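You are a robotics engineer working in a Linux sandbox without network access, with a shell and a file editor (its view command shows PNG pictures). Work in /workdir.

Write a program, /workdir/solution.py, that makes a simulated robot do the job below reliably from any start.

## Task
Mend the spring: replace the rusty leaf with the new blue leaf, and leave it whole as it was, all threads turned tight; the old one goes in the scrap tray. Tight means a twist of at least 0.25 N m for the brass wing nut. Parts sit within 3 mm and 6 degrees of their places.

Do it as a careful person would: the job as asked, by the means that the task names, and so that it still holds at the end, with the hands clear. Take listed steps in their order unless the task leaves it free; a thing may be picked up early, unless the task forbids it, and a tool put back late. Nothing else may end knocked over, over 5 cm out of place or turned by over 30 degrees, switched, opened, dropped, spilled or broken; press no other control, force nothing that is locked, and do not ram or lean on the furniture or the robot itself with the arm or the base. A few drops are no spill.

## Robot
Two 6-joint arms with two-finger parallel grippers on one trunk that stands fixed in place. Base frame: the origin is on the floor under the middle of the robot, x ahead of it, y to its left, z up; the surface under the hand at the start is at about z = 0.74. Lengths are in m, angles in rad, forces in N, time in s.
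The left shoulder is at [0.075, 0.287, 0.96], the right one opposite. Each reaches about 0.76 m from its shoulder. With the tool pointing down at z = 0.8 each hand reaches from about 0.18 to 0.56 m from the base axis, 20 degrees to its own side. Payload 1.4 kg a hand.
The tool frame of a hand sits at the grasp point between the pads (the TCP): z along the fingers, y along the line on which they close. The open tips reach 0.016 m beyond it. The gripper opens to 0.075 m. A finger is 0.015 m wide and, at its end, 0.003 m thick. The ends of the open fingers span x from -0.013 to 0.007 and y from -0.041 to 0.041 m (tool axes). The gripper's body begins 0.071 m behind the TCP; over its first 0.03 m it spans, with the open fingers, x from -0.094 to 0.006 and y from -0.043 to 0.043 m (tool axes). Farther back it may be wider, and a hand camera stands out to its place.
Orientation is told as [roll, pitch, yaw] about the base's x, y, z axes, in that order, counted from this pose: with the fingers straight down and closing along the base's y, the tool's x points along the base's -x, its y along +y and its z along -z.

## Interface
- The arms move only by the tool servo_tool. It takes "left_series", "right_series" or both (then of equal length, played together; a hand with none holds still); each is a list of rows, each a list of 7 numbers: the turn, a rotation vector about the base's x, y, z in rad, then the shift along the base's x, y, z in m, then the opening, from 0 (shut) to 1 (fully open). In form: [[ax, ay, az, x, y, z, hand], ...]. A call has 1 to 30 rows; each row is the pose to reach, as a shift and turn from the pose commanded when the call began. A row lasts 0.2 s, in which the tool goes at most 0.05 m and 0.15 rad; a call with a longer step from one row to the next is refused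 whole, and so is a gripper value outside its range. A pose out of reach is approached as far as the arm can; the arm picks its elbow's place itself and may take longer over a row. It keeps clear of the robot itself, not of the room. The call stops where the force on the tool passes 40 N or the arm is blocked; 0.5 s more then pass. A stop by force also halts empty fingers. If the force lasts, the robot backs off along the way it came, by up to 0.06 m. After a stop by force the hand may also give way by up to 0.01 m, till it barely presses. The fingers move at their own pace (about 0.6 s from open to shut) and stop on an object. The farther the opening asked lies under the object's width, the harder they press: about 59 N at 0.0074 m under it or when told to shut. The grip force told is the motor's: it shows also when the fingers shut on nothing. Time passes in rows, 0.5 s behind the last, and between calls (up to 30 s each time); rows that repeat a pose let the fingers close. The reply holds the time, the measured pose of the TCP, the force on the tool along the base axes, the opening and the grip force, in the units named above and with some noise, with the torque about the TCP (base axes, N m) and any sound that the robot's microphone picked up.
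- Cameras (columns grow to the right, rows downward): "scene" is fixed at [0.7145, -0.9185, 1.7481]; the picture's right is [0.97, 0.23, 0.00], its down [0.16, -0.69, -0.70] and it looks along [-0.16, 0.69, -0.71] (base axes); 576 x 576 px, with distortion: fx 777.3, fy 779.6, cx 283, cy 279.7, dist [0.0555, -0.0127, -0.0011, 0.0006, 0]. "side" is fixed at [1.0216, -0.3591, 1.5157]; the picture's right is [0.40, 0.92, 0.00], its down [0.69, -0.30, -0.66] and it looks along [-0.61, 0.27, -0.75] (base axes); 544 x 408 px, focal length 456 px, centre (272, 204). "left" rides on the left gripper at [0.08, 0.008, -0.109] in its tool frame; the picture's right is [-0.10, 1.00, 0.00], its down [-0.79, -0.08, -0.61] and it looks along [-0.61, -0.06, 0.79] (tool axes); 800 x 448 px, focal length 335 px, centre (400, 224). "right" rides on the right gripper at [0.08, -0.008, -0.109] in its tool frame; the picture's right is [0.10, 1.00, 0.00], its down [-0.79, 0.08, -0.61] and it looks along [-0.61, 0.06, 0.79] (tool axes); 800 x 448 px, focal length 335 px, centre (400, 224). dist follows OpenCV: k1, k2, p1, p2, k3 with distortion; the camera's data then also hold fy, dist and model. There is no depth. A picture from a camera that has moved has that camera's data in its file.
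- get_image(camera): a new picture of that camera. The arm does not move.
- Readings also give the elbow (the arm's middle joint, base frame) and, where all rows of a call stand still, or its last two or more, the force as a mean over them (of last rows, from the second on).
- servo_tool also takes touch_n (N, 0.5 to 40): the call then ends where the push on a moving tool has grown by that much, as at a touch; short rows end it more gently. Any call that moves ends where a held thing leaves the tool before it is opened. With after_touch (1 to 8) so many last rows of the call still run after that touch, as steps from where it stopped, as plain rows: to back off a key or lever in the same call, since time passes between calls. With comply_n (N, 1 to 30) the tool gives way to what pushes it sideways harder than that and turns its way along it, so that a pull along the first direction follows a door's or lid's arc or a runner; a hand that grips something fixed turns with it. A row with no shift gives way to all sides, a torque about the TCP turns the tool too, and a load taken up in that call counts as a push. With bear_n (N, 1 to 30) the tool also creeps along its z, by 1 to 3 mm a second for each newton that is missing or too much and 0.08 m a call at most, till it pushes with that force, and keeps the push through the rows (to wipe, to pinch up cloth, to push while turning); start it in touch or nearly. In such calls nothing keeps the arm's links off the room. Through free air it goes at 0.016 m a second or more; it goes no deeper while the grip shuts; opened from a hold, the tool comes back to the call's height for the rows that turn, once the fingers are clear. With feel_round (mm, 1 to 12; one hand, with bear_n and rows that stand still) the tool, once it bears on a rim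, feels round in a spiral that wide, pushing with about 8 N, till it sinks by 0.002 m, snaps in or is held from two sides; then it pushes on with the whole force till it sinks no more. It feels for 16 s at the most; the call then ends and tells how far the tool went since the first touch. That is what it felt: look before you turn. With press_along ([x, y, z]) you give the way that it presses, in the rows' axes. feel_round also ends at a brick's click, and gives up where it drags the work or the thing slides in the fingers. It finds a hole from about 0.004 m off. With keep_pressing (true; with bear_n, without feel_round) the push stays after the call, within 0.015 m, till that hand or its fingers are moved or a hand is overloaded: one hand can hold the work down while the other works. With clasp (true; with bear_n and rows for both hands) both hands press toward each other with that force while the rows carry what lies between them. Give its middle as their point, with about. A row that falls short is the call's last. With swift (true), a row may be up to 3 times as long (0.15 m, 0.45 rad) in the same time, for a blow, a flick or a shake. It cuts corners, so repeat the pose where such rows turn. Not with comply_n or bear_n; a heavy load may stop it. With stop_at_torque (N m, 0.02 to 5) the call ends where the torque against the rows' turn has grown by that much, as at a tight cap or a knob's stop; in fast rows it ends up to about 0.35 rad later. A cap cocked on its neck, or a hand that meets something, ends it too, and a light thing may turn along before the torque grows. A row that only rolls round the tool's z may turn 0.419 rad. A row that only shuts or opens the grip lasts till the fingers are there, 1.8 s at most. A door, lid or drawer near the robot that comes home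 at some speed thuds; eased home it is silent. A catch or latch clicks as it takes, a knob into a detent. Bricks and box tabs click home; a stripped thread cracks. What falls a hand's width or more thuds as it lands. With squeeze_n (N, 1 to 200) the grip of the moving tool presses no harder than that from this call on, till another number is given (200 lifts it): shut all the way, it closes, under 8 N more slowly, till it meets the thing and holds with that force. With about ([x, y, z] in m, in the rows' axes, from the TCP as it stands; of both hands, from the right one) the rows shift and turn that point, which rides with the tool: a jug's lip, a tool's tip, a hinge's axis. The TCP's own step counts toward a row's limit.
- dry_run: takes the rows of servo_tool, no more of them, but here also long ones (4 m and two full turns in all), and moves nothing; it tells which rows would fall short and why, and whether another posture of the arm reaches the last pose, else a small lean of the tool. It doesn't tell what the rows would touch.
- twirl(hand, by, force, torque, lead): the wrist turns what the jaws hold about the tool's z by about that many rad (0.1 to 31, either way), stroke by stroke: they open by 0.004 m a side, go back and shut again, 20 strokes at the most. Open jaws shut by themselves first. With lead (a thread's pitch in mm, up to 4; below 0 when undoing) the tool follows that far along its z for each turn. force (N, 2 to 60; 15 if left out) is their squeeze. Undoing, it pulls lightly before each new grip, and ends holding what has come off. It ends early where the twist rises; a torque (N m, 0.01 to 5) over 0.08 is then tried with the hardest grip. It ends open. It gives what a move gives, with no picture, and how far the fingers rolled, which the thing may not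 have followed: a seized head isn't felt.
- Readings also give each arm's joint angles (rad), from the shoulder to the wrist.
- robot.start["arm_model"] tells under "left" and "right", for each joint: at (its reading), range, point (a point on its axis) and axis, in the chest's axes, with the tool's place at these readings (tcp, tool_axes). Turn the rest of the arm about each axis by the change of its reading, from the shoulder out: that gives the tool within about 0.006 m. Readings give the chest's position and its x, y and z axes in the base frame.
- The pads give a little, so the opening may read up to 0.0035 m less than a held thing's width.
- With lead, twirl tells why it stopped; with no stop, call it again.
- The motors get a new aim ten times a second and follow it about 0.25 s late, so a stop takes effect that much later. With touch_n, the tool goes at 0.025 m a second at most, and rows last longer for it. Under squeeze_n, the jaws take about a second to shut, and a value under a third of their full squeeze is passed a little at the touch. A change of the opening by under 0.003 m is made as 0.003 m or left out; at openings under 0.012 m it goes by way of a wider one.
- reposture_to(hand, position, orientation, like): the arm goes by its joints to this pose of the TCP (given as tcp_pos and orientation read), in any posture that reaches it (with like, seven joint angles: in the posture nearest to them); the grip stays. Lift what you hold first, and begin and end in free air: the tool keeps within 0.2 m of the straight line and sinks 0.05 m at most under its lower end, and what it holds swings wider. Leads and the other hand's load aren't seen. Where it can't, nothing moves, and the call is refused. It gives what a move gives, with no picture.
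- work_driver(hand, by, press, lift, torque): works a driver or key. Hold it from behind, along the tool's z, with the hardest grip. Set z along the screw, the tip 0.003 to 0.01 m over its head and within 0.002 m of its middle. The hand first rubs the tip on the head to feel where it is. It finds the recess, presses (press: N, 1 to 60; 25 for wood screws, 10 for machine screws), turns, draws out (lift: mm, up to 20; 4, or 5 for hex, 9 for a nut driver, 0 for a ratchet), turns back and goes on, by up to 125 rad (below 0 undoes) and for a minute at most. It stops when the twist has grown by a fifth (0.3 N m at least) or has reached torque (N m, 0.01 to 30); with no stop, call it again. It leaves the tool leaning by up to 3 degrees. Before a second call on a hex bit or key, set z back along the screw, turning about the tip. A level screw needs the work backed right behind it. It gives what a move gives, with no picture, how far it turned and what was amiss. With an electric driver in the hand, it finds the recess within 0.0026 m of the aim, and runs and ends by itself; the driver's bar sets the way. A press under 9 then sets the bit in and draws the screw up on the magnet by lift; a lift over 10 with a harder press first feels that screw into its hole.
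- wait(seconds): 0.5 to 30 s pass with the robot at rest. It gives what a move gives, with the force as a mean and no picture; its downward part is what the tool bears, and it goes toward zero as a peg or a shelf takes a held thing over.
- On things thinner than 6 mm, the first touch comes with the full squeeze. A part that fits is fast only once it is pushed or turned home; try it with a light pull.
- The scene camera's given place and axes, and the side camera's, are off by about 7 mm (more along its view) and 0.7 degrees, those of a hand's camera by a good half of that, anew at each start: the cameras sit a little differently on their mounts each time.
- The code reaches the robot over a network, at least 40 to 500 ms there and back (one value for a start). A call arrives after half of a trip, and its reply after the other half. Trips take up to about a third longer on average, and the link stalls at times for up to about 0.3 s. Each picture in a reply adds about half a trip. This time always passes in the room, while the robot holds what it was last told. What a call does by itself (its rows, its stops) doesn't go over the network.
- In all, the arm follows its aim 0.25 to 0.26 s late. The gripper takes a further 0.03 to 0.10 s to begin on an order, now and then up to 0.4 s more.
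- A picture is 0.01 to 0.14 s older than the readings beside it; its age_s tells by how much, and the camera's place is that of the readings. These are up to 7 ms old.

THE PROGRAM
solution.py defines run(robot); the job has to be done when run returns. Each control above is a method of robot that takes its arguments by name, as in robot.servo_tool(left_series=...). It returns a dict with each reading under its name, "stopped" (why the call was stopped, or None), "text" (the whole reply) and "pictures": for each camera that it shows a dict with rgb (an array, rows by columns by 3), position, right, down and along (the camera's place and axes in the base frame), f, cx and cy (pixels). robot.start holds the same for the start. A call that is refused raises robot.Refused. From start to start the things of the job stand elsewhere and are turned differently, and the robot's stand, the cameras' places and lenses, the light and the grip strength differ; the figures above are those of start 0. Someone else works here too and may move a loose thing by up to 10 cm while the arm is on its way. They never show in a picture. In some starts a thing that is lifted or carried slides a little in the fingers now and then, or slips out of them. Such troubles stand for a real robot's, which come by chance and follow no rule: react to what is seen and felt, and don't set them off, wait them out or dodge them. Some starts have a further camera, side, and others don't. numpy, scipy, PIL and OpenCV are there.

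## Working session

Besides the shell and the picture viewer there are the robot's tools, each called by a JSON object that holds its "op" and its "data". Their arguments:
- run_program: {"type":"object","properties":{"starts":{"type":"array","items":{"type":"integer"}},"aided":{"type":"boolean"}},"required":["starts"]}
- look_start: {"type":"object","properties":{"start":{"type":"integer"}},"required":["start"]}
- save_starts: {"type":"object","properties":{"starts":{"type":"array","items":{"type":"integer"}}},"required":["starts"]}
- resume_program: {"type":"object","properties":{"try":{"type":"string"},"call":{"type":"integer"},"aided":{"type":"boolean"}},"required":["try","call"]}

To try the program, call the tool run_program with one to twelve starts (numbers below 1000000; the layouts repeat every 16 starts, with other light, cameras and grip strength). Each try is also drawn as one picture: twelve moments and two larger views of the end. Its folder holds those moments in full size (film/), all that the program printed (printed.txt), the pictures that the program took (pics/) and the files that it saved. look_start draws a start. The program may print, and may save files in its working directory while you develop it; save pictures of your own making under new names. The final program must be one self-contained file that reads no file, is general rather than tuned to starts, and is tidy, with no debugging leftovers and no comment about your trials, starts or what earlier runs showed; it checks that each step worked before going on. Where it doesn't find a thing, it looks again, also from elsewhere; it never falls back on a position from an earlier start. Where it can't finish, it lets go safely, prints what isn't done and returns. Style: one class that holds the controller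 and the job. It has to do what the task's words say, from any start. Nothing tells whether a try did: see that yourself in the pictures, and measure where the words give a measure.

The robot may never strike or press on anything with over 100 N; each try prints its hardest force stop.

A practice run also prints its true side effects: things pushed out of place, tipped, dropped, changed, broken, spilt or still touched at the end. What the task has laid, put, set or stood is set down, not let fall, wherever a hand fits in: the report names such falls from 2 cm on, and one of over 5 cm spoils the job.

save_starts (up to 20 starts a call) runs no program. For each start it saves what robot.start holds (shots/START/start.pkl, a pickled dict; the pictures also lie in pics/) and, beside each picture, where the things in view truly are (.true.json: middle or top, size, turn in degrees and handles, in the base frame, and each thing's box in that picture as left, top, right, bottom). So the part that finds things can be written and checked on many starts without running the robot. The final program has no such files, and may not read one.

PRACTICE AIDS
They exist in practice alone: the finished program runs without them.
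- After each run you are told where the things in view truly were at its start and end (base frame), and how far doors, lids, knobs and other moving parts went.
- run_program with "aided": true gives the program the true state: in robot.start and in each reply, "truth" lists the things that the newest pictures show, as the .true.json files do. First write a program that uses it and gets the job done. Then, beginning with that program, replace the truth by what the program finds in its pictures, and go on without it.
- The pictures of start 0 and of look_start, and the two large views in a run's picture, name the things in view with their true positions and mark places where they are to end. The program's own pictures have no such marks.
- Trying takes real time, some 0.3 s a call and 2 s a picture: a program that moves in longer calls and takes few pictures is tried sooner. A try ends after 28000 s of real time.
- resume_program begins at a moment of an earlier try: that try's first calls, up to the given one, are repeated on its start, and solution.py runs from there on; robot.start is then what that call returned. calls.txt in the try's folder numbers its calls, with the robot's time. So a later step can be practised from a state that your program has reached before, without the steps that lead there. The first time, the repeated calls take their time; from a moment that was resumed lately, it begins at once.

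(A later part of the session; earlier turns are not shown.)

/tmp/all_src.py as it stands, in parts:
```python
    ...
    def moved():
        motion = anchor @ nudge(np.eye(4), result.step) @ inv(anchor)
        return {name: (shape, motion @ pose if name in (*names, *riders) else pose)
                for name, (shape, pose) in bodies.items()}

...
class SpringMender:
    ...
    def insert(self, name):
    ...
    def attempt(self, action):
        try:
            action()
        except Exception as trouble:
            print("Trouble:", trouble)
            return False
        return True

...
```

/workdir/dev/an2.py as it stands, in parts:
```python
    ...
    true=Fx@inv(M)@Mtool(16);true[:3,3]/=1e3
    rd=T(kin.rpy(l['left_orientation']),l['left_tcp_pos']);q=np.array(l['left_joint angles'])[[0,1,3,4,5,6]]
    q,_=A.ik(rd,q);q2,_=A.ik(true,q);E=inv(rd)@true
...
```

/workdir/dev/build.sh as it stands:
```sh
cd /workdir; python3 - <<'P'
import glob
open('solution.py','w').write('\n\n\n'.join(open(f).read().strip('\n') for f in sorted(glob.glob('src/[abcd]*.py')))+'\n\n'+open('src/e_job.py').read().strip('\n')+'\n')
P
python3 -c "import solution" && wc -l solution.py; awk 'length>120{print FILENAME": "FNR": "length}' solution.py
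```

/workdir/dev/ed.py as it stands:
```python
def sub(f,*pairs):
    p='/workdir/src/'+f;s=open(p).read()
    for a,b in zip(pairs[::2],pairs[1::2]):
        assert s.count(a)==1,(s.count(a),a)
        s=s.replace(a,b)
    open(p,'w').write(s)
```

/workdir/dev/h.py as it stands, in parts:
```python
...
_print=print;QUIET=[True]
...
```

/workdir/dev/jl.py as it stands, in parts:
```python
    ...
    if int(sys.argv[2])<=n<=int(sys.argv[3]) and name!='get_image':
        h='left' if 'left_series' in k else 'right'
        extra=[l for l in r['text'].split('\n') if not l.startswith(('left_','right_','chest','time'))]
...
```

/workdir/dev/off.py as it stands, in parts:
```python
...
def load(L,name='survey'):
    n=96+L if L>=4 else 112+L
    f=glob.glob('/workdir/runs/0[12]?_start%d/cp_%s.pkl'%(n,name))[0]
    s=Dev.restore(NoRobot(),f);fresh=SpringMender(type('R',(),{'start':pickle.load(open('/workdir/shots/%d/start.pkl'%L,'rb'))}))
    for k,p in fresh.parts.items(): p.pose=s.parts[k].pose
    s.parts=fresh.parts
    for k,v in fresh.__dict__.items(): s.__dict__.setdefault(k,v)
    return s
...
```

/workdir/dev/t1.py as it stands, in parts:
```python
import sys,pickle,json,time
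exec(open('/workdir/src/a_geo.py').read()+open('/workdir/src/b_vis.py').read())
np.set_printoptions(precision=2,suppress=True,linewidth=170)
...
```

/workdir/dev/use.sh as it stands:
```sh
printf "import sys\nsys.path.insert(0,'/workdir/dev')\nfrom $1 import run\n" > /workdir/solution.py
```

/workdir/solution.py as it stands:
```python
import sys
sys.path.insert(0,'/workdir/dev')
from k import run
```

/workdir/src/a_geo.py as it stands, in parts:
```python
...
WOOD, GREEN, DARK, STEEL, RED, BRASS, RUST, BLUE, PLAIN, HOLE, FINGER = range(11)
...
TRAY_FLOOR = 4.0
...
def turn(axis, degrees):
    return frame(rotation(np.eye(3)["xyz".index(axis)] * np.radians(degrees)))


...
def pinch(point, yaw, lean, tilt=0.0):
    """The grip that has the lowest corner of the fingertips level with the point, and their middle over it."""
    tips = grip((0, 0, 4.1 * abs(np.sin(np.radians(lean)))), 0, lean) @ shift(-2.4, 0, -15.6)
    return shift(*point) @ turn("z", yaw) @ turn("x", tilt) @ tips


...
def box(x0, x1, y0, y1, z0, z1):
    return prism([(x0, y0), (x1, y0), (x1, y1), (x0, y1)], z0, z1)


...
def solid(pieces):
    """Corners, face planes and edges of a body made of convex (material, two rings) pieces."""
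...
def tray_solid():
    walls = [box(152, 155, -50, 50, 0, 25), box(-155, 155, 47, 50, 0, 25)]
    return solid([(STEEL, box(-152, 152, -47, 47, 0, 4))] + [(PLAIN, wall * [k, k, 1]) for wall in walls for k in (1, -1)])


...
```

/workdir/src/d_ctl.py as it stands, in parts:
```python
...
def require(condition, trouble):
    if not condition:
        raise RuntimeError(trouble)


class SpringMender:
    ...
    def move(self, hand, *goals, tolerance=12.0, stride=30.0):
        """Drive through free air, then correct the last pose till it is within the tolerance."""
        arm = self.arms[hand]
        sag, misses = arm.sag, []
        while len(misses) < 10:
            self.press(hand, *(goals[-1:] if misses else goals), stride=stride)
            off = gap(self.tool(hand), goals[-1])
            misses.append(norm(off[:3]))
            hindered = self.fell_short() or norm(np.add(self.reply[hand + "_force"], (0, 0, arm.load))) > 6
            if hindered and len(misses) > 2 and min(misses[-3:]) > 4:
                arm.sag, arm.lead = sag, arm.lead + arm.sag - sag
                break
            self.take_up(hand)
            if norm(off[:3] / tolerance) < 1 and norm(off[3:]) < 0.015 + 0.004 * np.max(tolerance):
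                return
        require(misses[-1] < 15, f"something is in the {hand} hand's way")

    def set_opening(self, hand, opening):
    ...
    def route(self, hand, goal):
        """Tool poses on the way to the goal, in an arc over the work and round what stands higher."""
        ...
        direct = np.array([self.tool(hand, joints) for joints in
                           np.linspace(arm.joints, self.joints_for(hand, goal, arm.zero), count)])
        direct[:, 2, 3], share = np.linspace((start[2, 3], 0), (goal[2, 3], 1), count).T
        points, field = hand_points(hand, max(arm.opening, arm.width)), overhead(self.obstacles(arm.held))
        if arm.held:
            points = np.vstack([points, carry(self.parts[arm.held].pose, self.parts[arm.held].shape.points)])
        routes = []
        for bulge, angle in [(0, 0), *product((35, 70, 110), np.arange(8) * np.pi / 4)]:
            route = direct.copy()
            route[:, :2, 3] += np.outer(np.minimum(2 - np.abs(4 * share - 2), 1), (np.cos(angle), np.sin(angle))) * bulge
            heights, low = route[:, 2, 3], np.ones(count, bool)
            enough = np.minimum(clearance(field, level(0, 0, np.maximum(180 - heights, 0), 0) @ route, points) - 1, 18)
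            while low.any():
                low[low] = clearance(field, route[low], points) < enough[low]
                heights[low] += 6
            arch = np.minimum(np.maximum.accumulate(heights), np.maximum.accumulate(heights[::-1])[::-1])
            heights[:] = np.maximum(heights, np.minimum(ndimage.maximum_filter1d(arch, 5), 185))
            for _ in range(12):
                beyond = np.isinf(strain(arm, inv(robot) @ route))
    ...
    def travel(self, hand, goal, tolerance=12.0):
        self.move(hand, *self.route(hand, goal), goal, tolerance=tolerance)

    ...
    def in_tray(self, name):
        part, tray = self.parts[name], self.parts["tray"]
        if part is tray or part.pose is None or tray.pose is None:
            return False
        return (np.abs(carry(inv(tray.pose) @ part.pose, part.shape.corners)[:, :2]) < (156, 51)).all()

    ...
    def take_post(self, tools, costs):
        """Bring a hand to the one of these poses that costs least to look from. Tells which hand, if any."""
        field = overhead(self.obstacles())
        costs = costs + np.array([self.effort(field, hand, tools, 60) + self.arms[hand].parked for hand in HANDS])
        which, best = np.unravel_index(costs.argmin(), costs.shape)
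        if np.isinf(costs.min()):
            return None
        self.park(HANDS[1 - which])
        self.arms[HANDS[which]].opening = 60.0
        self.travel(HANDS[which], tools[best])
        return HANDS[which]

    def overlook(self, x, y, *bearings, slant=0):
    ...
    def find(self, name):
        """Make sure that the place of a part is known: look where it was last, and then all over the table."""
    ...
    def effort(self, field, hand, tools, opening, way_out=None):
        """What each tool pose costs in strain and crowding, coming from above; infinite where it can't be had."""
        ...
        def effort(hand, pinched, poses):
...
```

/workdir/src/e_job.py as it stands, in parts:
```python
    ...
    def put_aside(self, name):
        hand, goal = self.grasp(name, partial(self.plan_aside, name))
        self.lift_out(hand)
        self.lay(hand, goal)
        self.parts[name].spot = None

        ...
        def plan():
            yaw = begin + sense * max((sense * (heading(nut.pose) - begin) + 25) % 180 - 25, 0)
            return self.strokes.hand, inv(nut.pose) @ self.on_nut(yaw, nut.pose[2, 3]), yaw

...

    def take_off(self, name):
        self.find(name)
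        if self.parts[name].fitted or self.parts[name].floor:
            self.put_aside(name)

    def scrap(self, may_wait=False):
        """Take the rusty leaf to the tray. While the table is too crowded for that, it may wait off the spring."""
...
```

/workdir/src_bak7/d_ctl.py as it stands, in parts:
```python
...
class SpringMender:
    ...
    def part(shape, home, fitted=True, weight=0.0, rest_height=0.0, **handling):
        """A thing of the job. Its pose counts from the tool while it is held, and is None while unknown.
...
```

View /workdir/view/a.png

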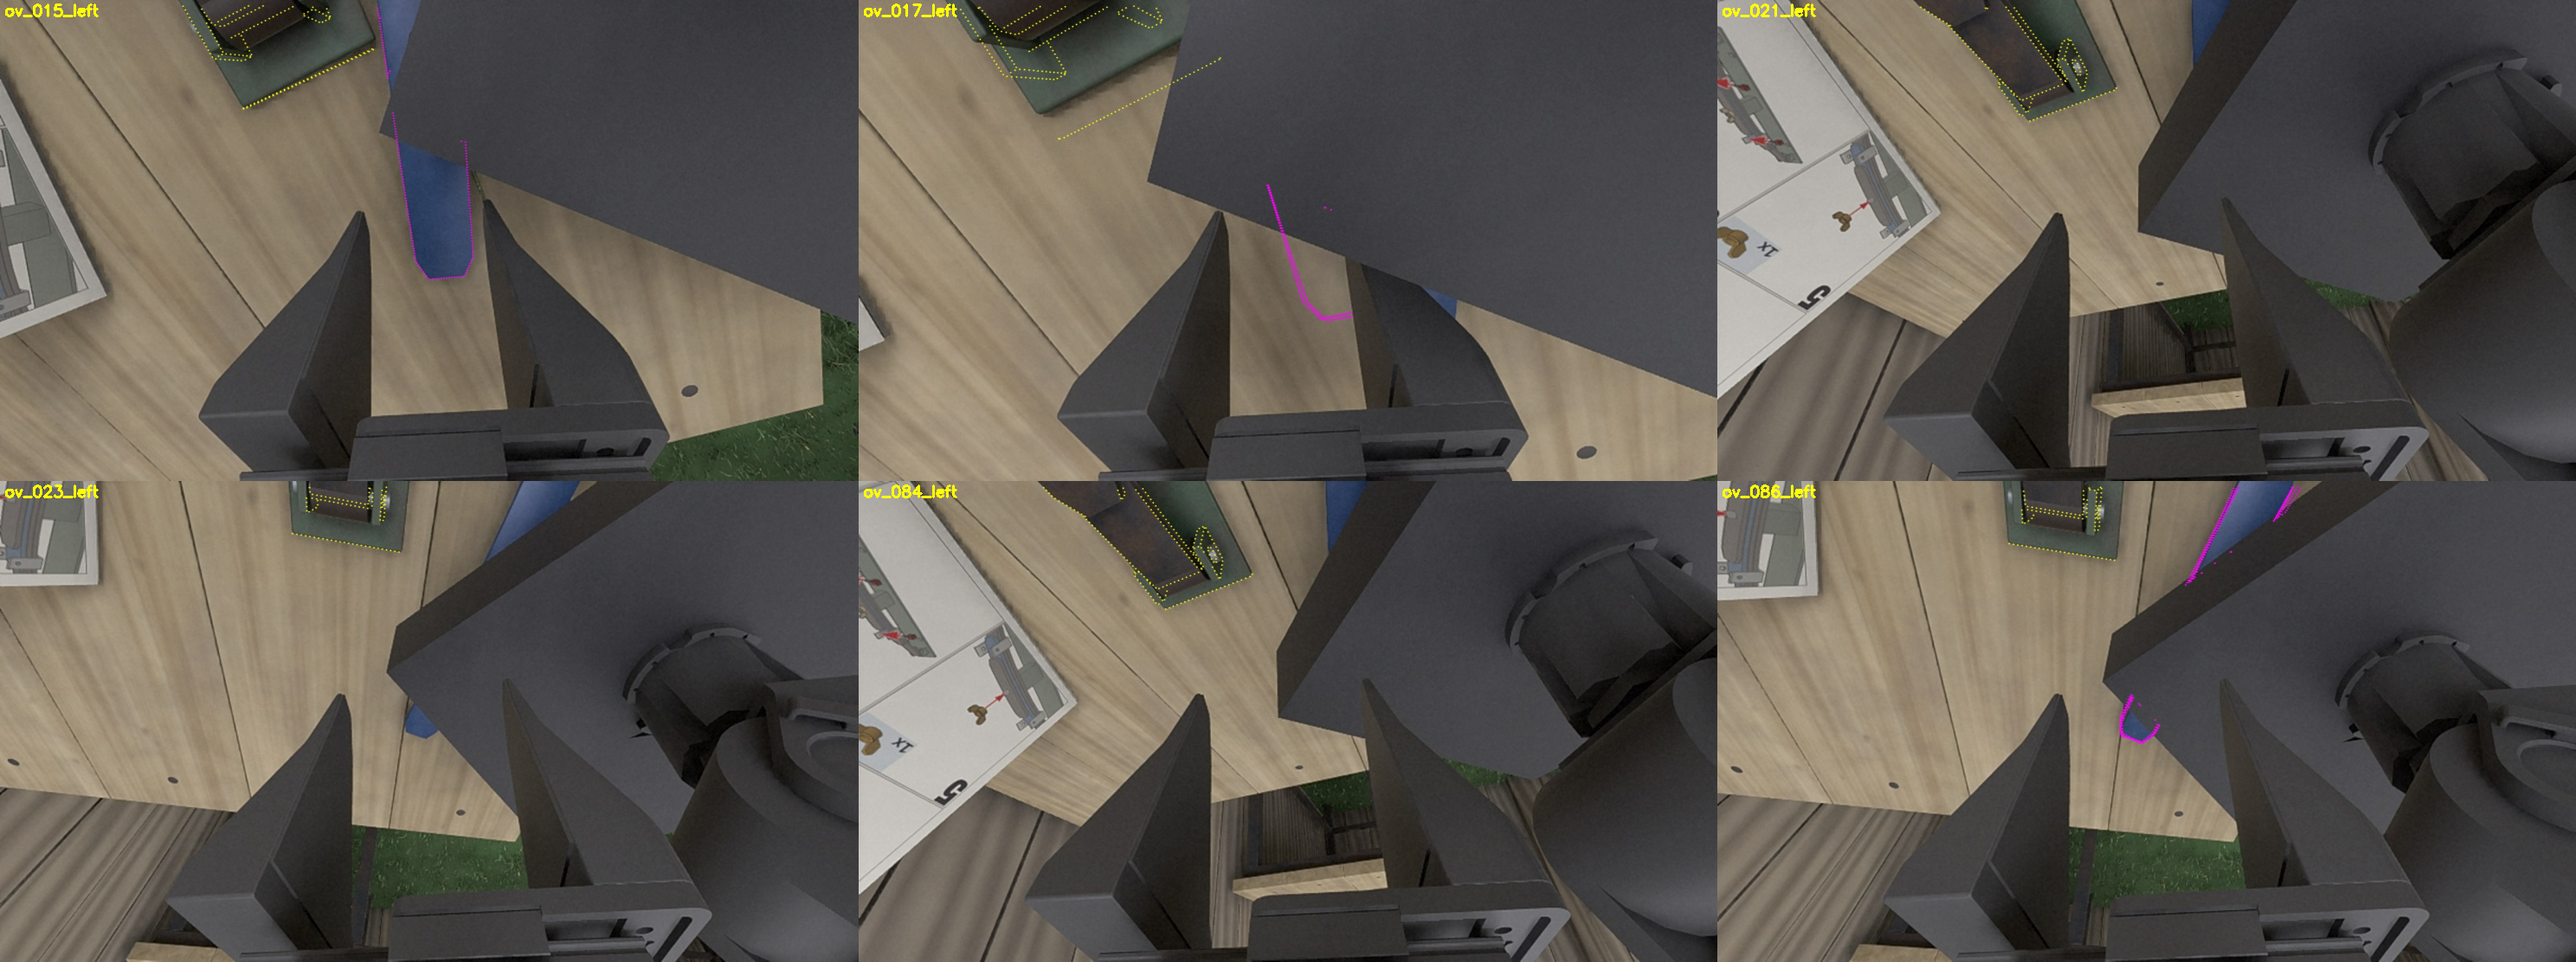

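```bash
cd /workdir && python3 - <<'P'
import sys; sys.path.insert(0,'dev')
from h import *
from h import _print
L=pickle.load(open('runs/058_start811/log.pkl','rb'))
for n,name,k,r in L[0]:
    if n in (22,24,25,87):
        _print(n,name,len(k.get('left_series',[])),r['text'][:330].replace('\n',' | '),r['left_joint angles'])
_print(L[3]['left'].limits)
P
```

```text
22 servo_tool 9 time: 58.1 | left_tcp_pos: [0.1688, 0.4005, 0.9332] | left_orientation: [-0.012, 0.012, 2.599] | left_force: [0.5, -0.8, 0.4] | left_moment: [-0.03, 0.05, -0.01] | left_grip_width: 0.0601 | left_grasp_force: 0.1 | left_joint angles: [-1.063, -0.525, 0.0, 2.398, 1.257, 1.559, 1.538] | left_elbow: [0.0049, 0.2019, 1.188] | right_tcp_pos: [0.2733, - [-1.063, -0.525, 0.0, 2.398, 1.257, 1.559, 1.538]
24 servo_tool 30 time: 64.6 | left_tcp_pos: [0.157, 0.3296, 0.9293] | left_orientation: [0.084, 0.03, 0.583] | left_force: [-0.9, 0.8, 0.4] | left_moment: [-0.01, 0.05, -0.02] | left_grip_width: 0.0601 | left_grasp_force: 0.0 | left_joint angles: [-0.3, -0.449, 0.0, 2.381, 1.262, 1.642, 0.284] | left_elbow: [-0.0301, 0.272, 1.198] | left hand out of reach, approa [-0.3, -0.449, 0.0, 2.381, 1.262, 1.642, 0.284]
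25 servo_tool 21 time: 65.4 | left_tcp_pos: [0.157, 0.3296, 0.9293] | left_orientation: [0.084, 0.03, 0.583] | left_force: [-1.2, 0.9, -0.7] | left_moment: [-0.03, -0.02, 0.02] | left_grip_width: 0.0601 | left_grasp_force: 0.0 | left_joint angles: [-0.3, -0.449, 0.0, 2.381, 1.262, 1.642, 0.283] | left_elbow: [-0.0301, 0.272, 1.198] | left hand out of reach, appro [-0.3, -0.449, 0.0, 2.381, 1.262, 1.642, 0.283]
87 servo_tool 27 time: 190.2 | left_tcp_pos: [0.1349, 0.3632, 0.9319] | left_orientation: [-0.007, -0.002, 1.18] | left_force: [0.5, 0.6, 1.5] | left_moment: [-0.04, 0.0, 0.06] | left_grip_width: 0.0601 | left_grasp_force: 0.1 | left_joint angles: [-0.855, -0.532, 0.0, 2.403, 1.265, 1.566, 0.325] | left_elbow: [-0.0151, 0.2139, 1.1869] | left hand out of reach, a [-0.855, -0.532, 0.0, 2.403, 1.265, 1.566, 0.325]
[[-2.58 -1.54  0.42 -1.54  0.03 -2.06]
 [ 3.02  2.06  3.05  1.54  3.11  2.06]]
```

```bash
cd /workdir && python3 - <<'P'
import sys; sys.path.insert(0,'dev')
from ed import sub
sub('d_ctl.py','''        require(misses[-1] < 15, f"something is in the {hand} hand's way")
''','''        if misses[-1] > 15:
            arm.setbacks.append(goals[-1])
            raise RuntimeError(f"something is in the {hand} hand's way")
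''','''        self.travel(HANDS[which], tools[best])
        return HANDS[which]
''','''        self.attempt(partial(self.travel, HANDS[which], tools[best]))
        return HANDS[which]
''')
P
sh dev/build.sh; for n in $(awk 'length>120{print FNR}' solution.py); do sed -n ${n}p solution.py; done; sh dev/use.sh k; cat src/b_vis.py
```

```text
1915 solution.py
solution.py: 234: 123
solution.py: 630: 121
solution.py: 957: 121
solution.py: 1083: 126
solution.py: 1207: 126
solution.py: 1346: 125
solution.py: 1347: 127
solution.py: 1348: 122
solution.py: 1430: 121
    return solid([(STEEL, box(-152, 152, -47, 47, 0, 4))] + [(PLAIN, wall * [k, k, 1]) for wall in walls for k in (1, -1)])
    """How near each tool pose in the base frame is to the arm's limits; infinite within a margin that daring uses up."""
            route[:, :2, 3] += np.outer(np.minimum(2 - np.abs(4 * share - 2), 1), (np.cos(angle), np.sin(angle))) * bulge
        for pose, height, tilt, worth in ((flat, 0.3, 0.2, 1), (flat, 3, 1.5, 0.87), (given, 7, 8, 0.75), (None, 3, 8, 0.75)):
                    self.survey_views, *(partial(self.overlook, x, y, -y) for y in (-90, 90) for x in (-330, -110, 110, 330))]
            leans = np.interp(range(len(places)), (0, 1, 2, 4, 9), (15, 25, 70, 70, 30) if end > 0 else (30, 70, 25, 25, 15))
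            way = inv(part.rest) @ turn("z", yaw) @ [pinch(place * (end, 1, 1), 0, lean) for place, lean in zip(places, leans)]
            yield hand, way, np.max([self.effort(field, hand, poses @ way[k], part.opening) for k in (0, 1, 2, 6, -1)], 0)
        """Take hold of a part. plan() gives the hand, the grip and its purpose, and is asked again if the part moved."""
# ---------------------------------------------------------------- pictures

def log_colours(rgb):
    """Red and blue against green, and brightness, all as logarithms."""
    logs = np.log(cv2.GaussianBlur(rgb.astype(np.float32), (0, 0), 0.8) + 8)
    return np.dstack([logs[..., 0] - logs[..., 1], logs[..., 2] - logs[..., 1], logs.mean(2)])


def table_colour(view):
    """The colour that a camera gives to the yellowest bright stuff where the table must be."""
    x, y = np.meshgrid(np.arange(280, 650, 4), np.arange(-300, 300, 4))
    colours = pick(log_colours(view.rgb), project(view, carry(inv(view.told), np.dstack([x, y, 0 * x + TABLE_HEIGHT]))))
    colours = colours[colours[..., 2] >= min(4.5, np.percentile(colours[..., 2], 80))]
    return np.median(colours[colours[:, 1] <= np.percentile(colours[:, 1], 40)], 0)


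def material_maps(rgb, wood):
    """For each material, how likely each pixel shows it; colours count from that of the table."""
    colours = log_colours(rgb)
    alike = colours[(np.abs(colours - wood) < (0.07, 0.09, 0.45)).all(2)]
    colours -= np.median(alike, 0) if len(alike) > 5000 else wood
    odds = np.array([(1 + (((colours - mean) / sigma) ** 2).sum(2) / 6) ** -4.5 / sigma.prod()
                     for mean, sigma in COLOURS])
    odds /= odds.sum(0) + 0.5
    sunken = cv2.morphologyEx(colours[..., 2], cv2.MORPH_BLACKHAT, np.ones((23, 23)))
    return np.array([*odds, 1 - odds[WOOD], np.clip(2 * sunken - 0.2, 0, 1)])


def read_picture(picture, wood=None):
    """A picture free of distortion, with its lens and the camera's pose in the base frame."""
    rgb, focal = picture["rgb"], np.array([picture["f"], picture.get("fy", picture["f"])])
    centre = np.array([picture["cx"], picture["cy"]]) - 0.5
    if "dist" in picture:
        matrix = np.array([[focal[0], 0, centre[0]], [0, focal[1], centre[1]], [0, 0, 1]])
        rgb = cv2.undistort(np.ascontiguousarray(rgb), matrix, np.array(picture["dist"], float))
    axes = Rotation.from_matrix(np.array([picture[key] for key in ("right", "down", "along")]).T)
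    view = SimpleNamespace(rgb=rgb, focal=focal, centre=centre, size=np.array(rgb.shape[1::-1]),
                           shade=np.sqrt(rgb.astype(np.float32) + 4) * 16,
                           told=frame(axes.as_matrix(), np.array(picture["position"]) * 1000))
    view.wood = table_colour(view) if wood is None else wood
    view.maps = material_maps(rgb, view.wood)
    return view


def project(view, points):
    return points[..., :2] / np.maximum(points[..., 2:], 1) * view.focal + view.centre


def rays_through(view, pixels):
    return np.c_[(pixels - view.centre) / view.focal, np.ones(len(pixels))]


def pick(image, pixels, outside=0.0):
    return cv2.remap(image, pixels.astype(np.float32), None, cv2.INTER_LINEAR, borderValue=outside)


def cast(bodies, rays):
    """What each ray from the camera meets first among the bodies {name: (solid, pose)}."""
    hit = SimpleNamespace(depth=np.full(len(rays), np.inf), body=np.full(len(rays), "", object),
                          material=np.full(len(rays), WOOD), normal=np.zeros((len(rays), 3)))
    for name, (shape, pose) in bodies.items():
        corners = carry(pose, shape.corners)
        flat = corners[:, :2] / np.maximum(corners[:, 2:], 1e-3)
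        some = np.flatnonzero(((rays[:, :2] >= flat.min(0)) & (rays[:, :2] <= flat.max(0))).all(1))
        if not len(some):
            continue
        normals = shape.normals @ pose[:3, :3].T
        slopes = (rays[some] @ normals.T).astype(np.float32)
        slopes[np.abs(slopes) < 1e-9] = 1e-9
        depths = (shape.offsets + normals @ pose[:3, 3]).astype(np.float32) / slopes
        entries = np.where(slopes < 0, depths, -1e9)
        enter = np.maximum.reduceat(entries, shape.first, 1)
        leave = np.minimum.reduceat(np.where(slopes > 0, depths, 1e9), shape.first, 1)
        enter = np.where((enter < leave) & (enter > 0), enter, np.inf)
        closer = enter.min(1) < hit.depth[some]
        some, enter, entries = some[closer], enter[closer], entries[closer]
        face = np.where(shape.piece == enter.argmin(1)[:, None], entries, -2e9).argmax(1)
        hit.depth[some], hit.body[some] = enter.min(1), name
        hit.material[some], hit.normal[some] = shape.materials[face], normals[face]
    return hit


def outline(view, bodies, names, spacing=4.0):
    """Points on the edges of the named bodies that show in the picture, and the way across them."""
    starts, ends = [], []
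    for shape, pose in (bodies[name] for name in names):
        front = shape.normals @ inv(pose)[:3, 3] > shape.offsets
        i, j, left, right = shape.edges.T
        sharp = (shape.normals[left] * shape.normals[right]).sum(1) < 0.75
        corners = carry(pose, shape.corners)
        shown = (front[left] != front[right]) | (front[left] & sharp)
        shown &= (corners[i, 2] > 5) & (corners[j, 2] > 5)
        starts.append(corners[i[shown]])
        ends.append(corners[j[shown]])
    starts, ends = np.vstack(starts), np.vstack(ends)
    along = project(view, ends) - project(view, starts)
    counts = np.minimum(np.round(norm(along, axis=1) / spacing), 300).astype(int)
    edge = np.repeat(np.arange(len(counts)), counts)
    share = (np.arange(len(edge)) - np.repeat(np.cumsum(counts) - counts, counts) + 0.5) / counts[edge]
    points = starts[edge] + (ends - starts)[edge] * share[:, None]
    pixels = project(view, points)
    across = along[edge] @ [[0, 1], [-1, 0]] / norm(along[edge], axis=1)[:, None]
    keep = ((pixels > 5) & (pixels < view.size - 6)).all(1)
    keep[keep] = cast(bodies, rays_through(view, pixels[keep])).depth > points[keep, 2] - 0.7
    points, pixels, across = points[keep], pixels[keep], across[keep]
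    a, b, far_a, far_b = (cast(bodies, rays_through(view, pixels + step * across)) for step in (-1.3, 1.3, -3.5, 3.5))
    crease = (a.material != WOOD) & ((a.normal * b.normal).sum(1) < 0.75)
    crease &= (far_a.material == a.material) & (far_b.material == a.material)
    keep = np.where(a.material == b.material, crease, True)
    if "gripper" in names:
        keep &= a.material != b.material
    else:
        keep &= ~np.any([(side.material == FINGER) & (side.depth < points[:, 2] + 3) for side in (far_a, far_b)], 0)
    across[b.depth < a.depth] *= -1
    return points[keep], across[keep]


def find_edges(view, pixels, across, reach):
    """How far across each point the picture's nearest clear edge lies, and how strong it is."""
    steps = np.arange(-reach - 1, reach + 1.01, 0.5)
    line = pixels[:, None] + steps[:, None] * across[:, None]
    along = (across @ [[0, 1], [-1, 0]])[:, None]
    shades = sum(pick(view.shade, np.clip(line + side * along, 0, view.size - 1)) for side in (-1, 0, 1)) / 3
    slope, steps = norm(shades[:, 4:] - shades[:, :-4], axis=2), steps[2:-2]
    peaks = (slope[:, 1:-1] >= slope[:, :-2]) & (slope[:, 1:-1] > slope[:, 2:])
    merit = peaks * np.sqrt(slope[:, 1:-1]) * np.exp(-0.5 * (steps[1:-1] / (0.7 * reach)) ** 2)
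    best, rows = merit.argmax(1) + 1, np.arange(len(pixels))
    before, peak, after = (slope[rows, best + k] for k in (-1, 0, 1))
    offsets = steps[best] + 0.25 * (before - after) / np.minimum(before - 2 * peak + after, -1e-6)
    found = merit.max(1) > 0
    return offsets * found, peak * found


def probes(view, bodies, names):
    """Points beside the named bodies' edges, by (material, whether it should show there)."""
    points, across = outline(view, bodies, names, 3.0)
    pixels = project(view, points)
    own = cast(bodies, rays_through(view, pixels - 1.3 * across)).material
    rays = rays_through(view, np.vstack([pixels + step * across for step in (-6, -2.5, 2.5, 6)]))
    hit, depth = cast(bodies, rays), np.tile(points[:, 2], 4)
    inside = np.isin(hit.body, names)
    material = np.where(inside, hit.material, np.tile(own, 4))
    usable = (inside | ((hit.depth > depth) & (hit.material != material))) & ~np.isin(material, (WOOD, FINGER))
    inside |= material == HOLE
    points = rays * np.where(inside & (material != HOLE), hit.depth, depth)[:, None]
    groups = {}
    for key in sorted(set(zip(material[usable], inside[usable]))):
        members = points[usable & (material == key[0]) & (inside == key[1])]
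        groups[key] = members[np.linspace(0, len(members) - 1, min(len(members), 50)).astype(int)]
    return groups


def cover(view, bodies):
    """The pixels behind which the bodies lie."""
    mask = np.zeros(view.size[::-1], np.uint8)
    for shape, pose in bodies:
        for corners in shape.hulls:
            corners = carry(pose, corners)
            points = np.linspace(corners[:, None], corners, 2 if corners[:, 2].min() > 20 else 30).reshape(-1, 3)
            if (points[:, 2] > 20).any():
                cv2.fillConvexPoly(mask, cv2.convexHull(project(view, points[points[:, 2] > 20]).astype(np.int32)), 1)
    return cv2.dilate(mask, np.ones((5, 5))) > 0


def search(view, groups, anchor, covariance, hidden):
    """The step of the anchor frame that best lays the probes on their materials, and their score."""
    random = np.random.default_rng(0)
    local = {key: carry(inv(anchor), points).astype(np.float32) for key, points in groups.items()}
    total = sum(map(len, local.values()))

    def places(steps, points):
        axes = (anchor[:3, :3] @ Rotation.from_rotvec(steps[:, 3:]).as_matrix()).astype(np.float32)
        return project(view, points @ axes.transpose(0, 2, 1) + carry(anchor, steps[:, :3])[:, None].astype(np.float32))

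    mean, cloud = np.zeros(6), covariance
    scatter = places(random.multivariate_normal(mean, cloud, 50), np.vstack(list(local.values()))).std(0).mean()
    maps = {material: np.where(hidden, 0.3, view.maps[material]).astype(np.float32) for material, _ in local}
    for blur in (blur for blur in (9, 6, 4, 3, 2, 1.5, 1, 0.7) if blur <= max(1, scatter)):
        steps = random.multivariate_normal(mean, cloud, 3000 if cloud is covariance else 800)
        blurred = {material: cv2.GaussianBlur(image, (0, 0), blur) for material, image in maps.items()}
        scores = 0
        for (material, inside), points in local.items():
            shown = pick(blurred[material], places(steps, points), 0.3)
            scores = scores + (shown if inside else 1 - shown).sum(1) / total
        best = np.argsort(0.001 * ((steps @ inv(covariance)) * steps).sum(1) - scores)[:40]
        mean, cloud = steps[best[:15]].mean(0), 1.3 * np.cov(steps[best].T) + 1e-4 * covariance
    return mean, scores[best[0]]


def fit(view, bodies, names, anchor, covariance, riders=()):
    """Fit the named bodies to the picture by moving the anchor frame, which the riders follow too.

    All poses are in the camera's frame; the covariance is that of a step in the anchor's own axes.
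    """
    result = SimpleNamespace(step=np.zeros(6), score=0.0, agreement=0.0, points=np.zeros((0, 3)))

    def moved():
        motion = anchor @ nudge(np.eye(4), result.step) @ inv(anchor)
        return {name: (shape, motion @ pose if name in (*names, *riders) else pose)
                for name, (shape, pose) in bodies.items()}

    if len(outline(view, bodies, names)[0]) < 15:
        return result
    hidden = cover(view, [bodies[name] for name in bodies if name == "gripper" and name not in names])
    groups = probes(view, bodies, names)
    for (_, inside), points in groups.items():
        if inside:
            for pixel in project(view, points).astype(int):
                cv2.circle(hidden.view(np.uint8), tuple(map(int, pixel)), 6, 0, -1)
    if groups:
        result.step, result.score = search(view, groups, anchor, covariance, hidden)
    for reach in (4, 3, 2, 2):
        points, across = outline(view, moved(), names, 4.0 if "stand" in names else 2.5)
        if len(points) < 15:
            result.agreement = 0.0
            return result
        offsets, strengths = find_edges(view, project(view, points), across, reach)
        pull = view.focal[0] / points[:, 2:] * np.c_[across, -(across * points[:, :2]).sum(1) / points[:, 2]]
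        arms = points - carry(anchor, result.step[:3])
        slopes = np.c_[pull @ anchor[:3, :3], np.cross(arms, pull) @ anchor[:3, :3]]
        misfit = offsets
        for _ in range(4):
            weights = np.clip(strengths / 25, 0, 1) ** 2 / (1 + (misfit / (0.25 * reach)) ** 2)
            weights *= 4 * min(1.0, 100 / max(weights.sum(), 1))
            # Blur moves all edges a little inward or outward, which must not be taken for distance.
            shares = weights / (weights.sum() + 5)
            centred = slopes - shares @ slopes
            result.information = centred.T @ (slopes * weights[:, None])
            change = np.linalg.solve(result.information + inv(covariance),
                                     centred.T @ (weights * offsets) - inv(covariance) @ result.step)
            misfit = offsets - shares @ offsets - centred @ change
        result.step = gap(np.eye(4), nudge(nudge(np.eye(4), result.step), change))
        result.points = points
        result.agreement = np.mean((np.abs(misfit) < 0.8) & (strengths > 10))
    return result


def plan_view(view, image, middle, half_size, cell, height, outside=0.0):
    """The image as it lies on a level plane, on a square grid of cells round the middle."""
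    steps = np.arange(-half_size, half_size + cell / 2, cell)
    x, y = np.meshgrid(middle[0] + steps, middle[1] + steps)
    points = carry(inv(view.pose), np.dstack([x, y, x * 0 + height]))
    steep = view.pose[2, 3] - height > 0.35 * norm(points, axis=2)
    return np.where(steep & (points[..., 2] > 1), pick(image, project(view, points), outside), np.float32(outside))


def spot(view, bodies, middle, radius, covers=(), others=(), barred=lambda x, y: 0):
    """Where on the table the bodies match the picture best: their level pose and its score.

    Both the covers, which hide the table, and the other bodies, which account for their own colours,
    are given in the camera's frame. barred tells which places don't count.
    """
    hidden = cover(view, covers)
    size = max(norm(carry(pose, shape.corners)[:, :2], axis=1).max() for shape, pose in bodies.values())
    cell = np.clip(size / 40, 1.5, 4.0)
    count, margin = int(size / cell) + 5, int(radius / cell)
    steps = np.arange(-count, count + 1) * cell
    x, y = np.meshgrid(steps, steps)
    above = shift(z=5000) @ turn("x", 180)
    hit = cast({name: (shape, inv(above) @ pose) for name, (shape, pose) in bodies.items()},
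               np.c_[x.ravel() / 5000, -y.ravel() / 5000, np.ones(x.size)])
    layers = []
    for material in set(hit.material) - {WOOD, PLAIN}:
        inside = (hit.material == material).reshape(x.shape).astype(np.uint8)
        if inside.sum() * cell ** 2 < 150:
            continue
        ring = cv2.dilate(inside, np.ones((7, 7))) - inside
        explained = cover(view, [(shape, pose) for shape, pose in others if material in shape.materials])
        image = np.where(hidden, 0.1, view.maps[material] * ~explained - 0.4 * view.maps[WOOD]).astype(np.float32)
        height = 5000 - np.median(hit.depth[hit.material == material])
        layers.append((np.float32(inside / inside.sum() - 0.6 * ring / ring.sum()),
                       plan_view(view, image, middle, (count + margin) * cell, cell, height, 0.1)))
    right, down = np.meshgrid(*[np.arange(-margin, margin + 1) * cell] * 2)
    handicap = 0.05 * np.hypot(right, down) / radius + barred(middle[0] + right, middle[1] + down)
    best = (-np.inf, None)
    for yaw in range(0, 360, 4):
        spin = cv2.getRotationMatrix2D((count, count), -yaw, 1)
        scores = sum(cv2.matchTemplate(plane, cv2.warpAffine(pattern, spin, x.shape), cv2.TM_CCORR)
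                     for pattern, plane in layers) / len(layers) - handicap
        row, column = np.unravel_index(scores.argmax(), scores.shape)
        if scores[row, column] > best[0]:
            place = shift(middle[0] + right[row, column], middle[1] + down[row, column])
            best = (scores[row, column], place @ turn("z", yaw))
    return best[1], best[0]
```

```bash
cd /workdir && python3 - <<'P'
import sys; sys.path.insert(0,'dev')
from ed import sub
sub('a_geo.py','''    walls = [box(152, 155, -50, 50, 0, 25), box(-155, 155, 47, 50, 0, 25)]
    return solid([(STEEL, box(-152, 152, -47, 47, 0, 4))] + [(PLAIN, wall * [k, k, 1]) for wall in walls for k in (1, -1)])
''','''    walls = [(PLAIN, wall * [side, side, 1])
             for wall in (box(152, 155, -50, 50, 0, 25), box(-155, 155, 47, 50, 0, 25)) for side in (1, -1)]
    return solid([(STEEL, box(-152, 152, -47, 47, 0, TRAY_FLOOR)), *walls])
''')
sub('c_kin.py','''"""How near each tool pose in the base frame is to the arm's limits; infinite within a margin that daring uses up."""''',
'''"""How near each tool pose (base frame) is to the arm's limits; infinite within a margin that daring uses up."""''')
sub('d_ctl.py','''            route = direct.copy()
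            route[:, :2, 3] += np.outer(np.minimum(2 - np.abs(4 * share - 2), 1), (np.cos(angle), np.sin(angle))) * bulge
''','''            route = direct.copy()
            route[:, :2, 3] += np.outer(bulge * (2 - np.abs(4 * share - 2)).clip(0, 1), (np.cos(angle), np.sin(angle)))
''','''        for pose, height, tilt, worth in ((flat, 0.3, 0.2, 1), (flat, 3, 1.5, 0.87), (given, 7, 8, 0.75), (None, 3, 8, 0.75)):
''','''        for pose, height, tilt, worth in ((flat, 0.3, 0.2, 1), (flat, 3, 1.5, 0.87),
                                          (given, 7, 8, 0.75), (None, 3, 8, 0.75)):
''','''                    self.survey_views, *(partial(self.overlook, x, y, -y) for y in (-90, 90) for x in (-330, -110, 110, 330))]
''','''                    self.survey_views,
                    *(partial(self.overlook, x, y, -y) for y in (-90, 90) for x in (-330, -110, 110, 330))]
''','''            leans = np.interp(range(len(places)), (0, 1, 2, 4, 9), (15, 25, 70, 70, 30) if end > 0 else (30, 70, 25, 25, 15))
            way = inv(part.rest) @ turn("z", yaw) @ [pinch(place * (end, 1, 1), 0, lean) for place, lean in zip(places, leans)]
            yield hand, way, np.max([self.effort(field, hand, poses @ way[k], part.opening) for k in (0, 1, 2, 6, -1)], 0)
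''','''            leans = (15, 25, 70, 70, 30) if end > 0 else (30, 70, 25, 25, 15)
            leans = np.interp(range(len(places)), (0, 1, 2, 4, 9), leans)
            way = [pinch(place * (end, 1, 1), 0, lean) for place, lean in zip(places, leans)]
            way = inv(part.rest) @ turn("z", yaw) @ way
            efforts = [self.effort(field, hand, poses @ way[k], part.opening) for k in (0, 1, 2, 6, -1)]
            yield hand, way, np.max(efforts, 0)
''')
sub('e_job.py','''"""Take hold of a part. plan() gives the hand, the grip and its purpose, and is asked again if the part moved."""''',
'''"""Take hold of a part. plan() gives the hand, the grip and its purpose, anew whenever the part has moved."""''',
'''    def take_off(self, name):
        self.find(name)
        if self.parts[name].fitted or self.parts[name].floor:
            self.put_aside(name)
''','''    def take_off(self, name):
        """Lay a part aside that is on the spring, or that has fallen into the tray."""
        self.find(name)
        if self.parts[name].fitted or self.parts[name].floor or self.in_tray(name):
            self.put_aside(name)
''')
P
sh dev/build.sh; sh dev/use.sh k; cat dev/drop.txt; : > dev/from.txt
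```

```text
1922 solution.py
0 0
```

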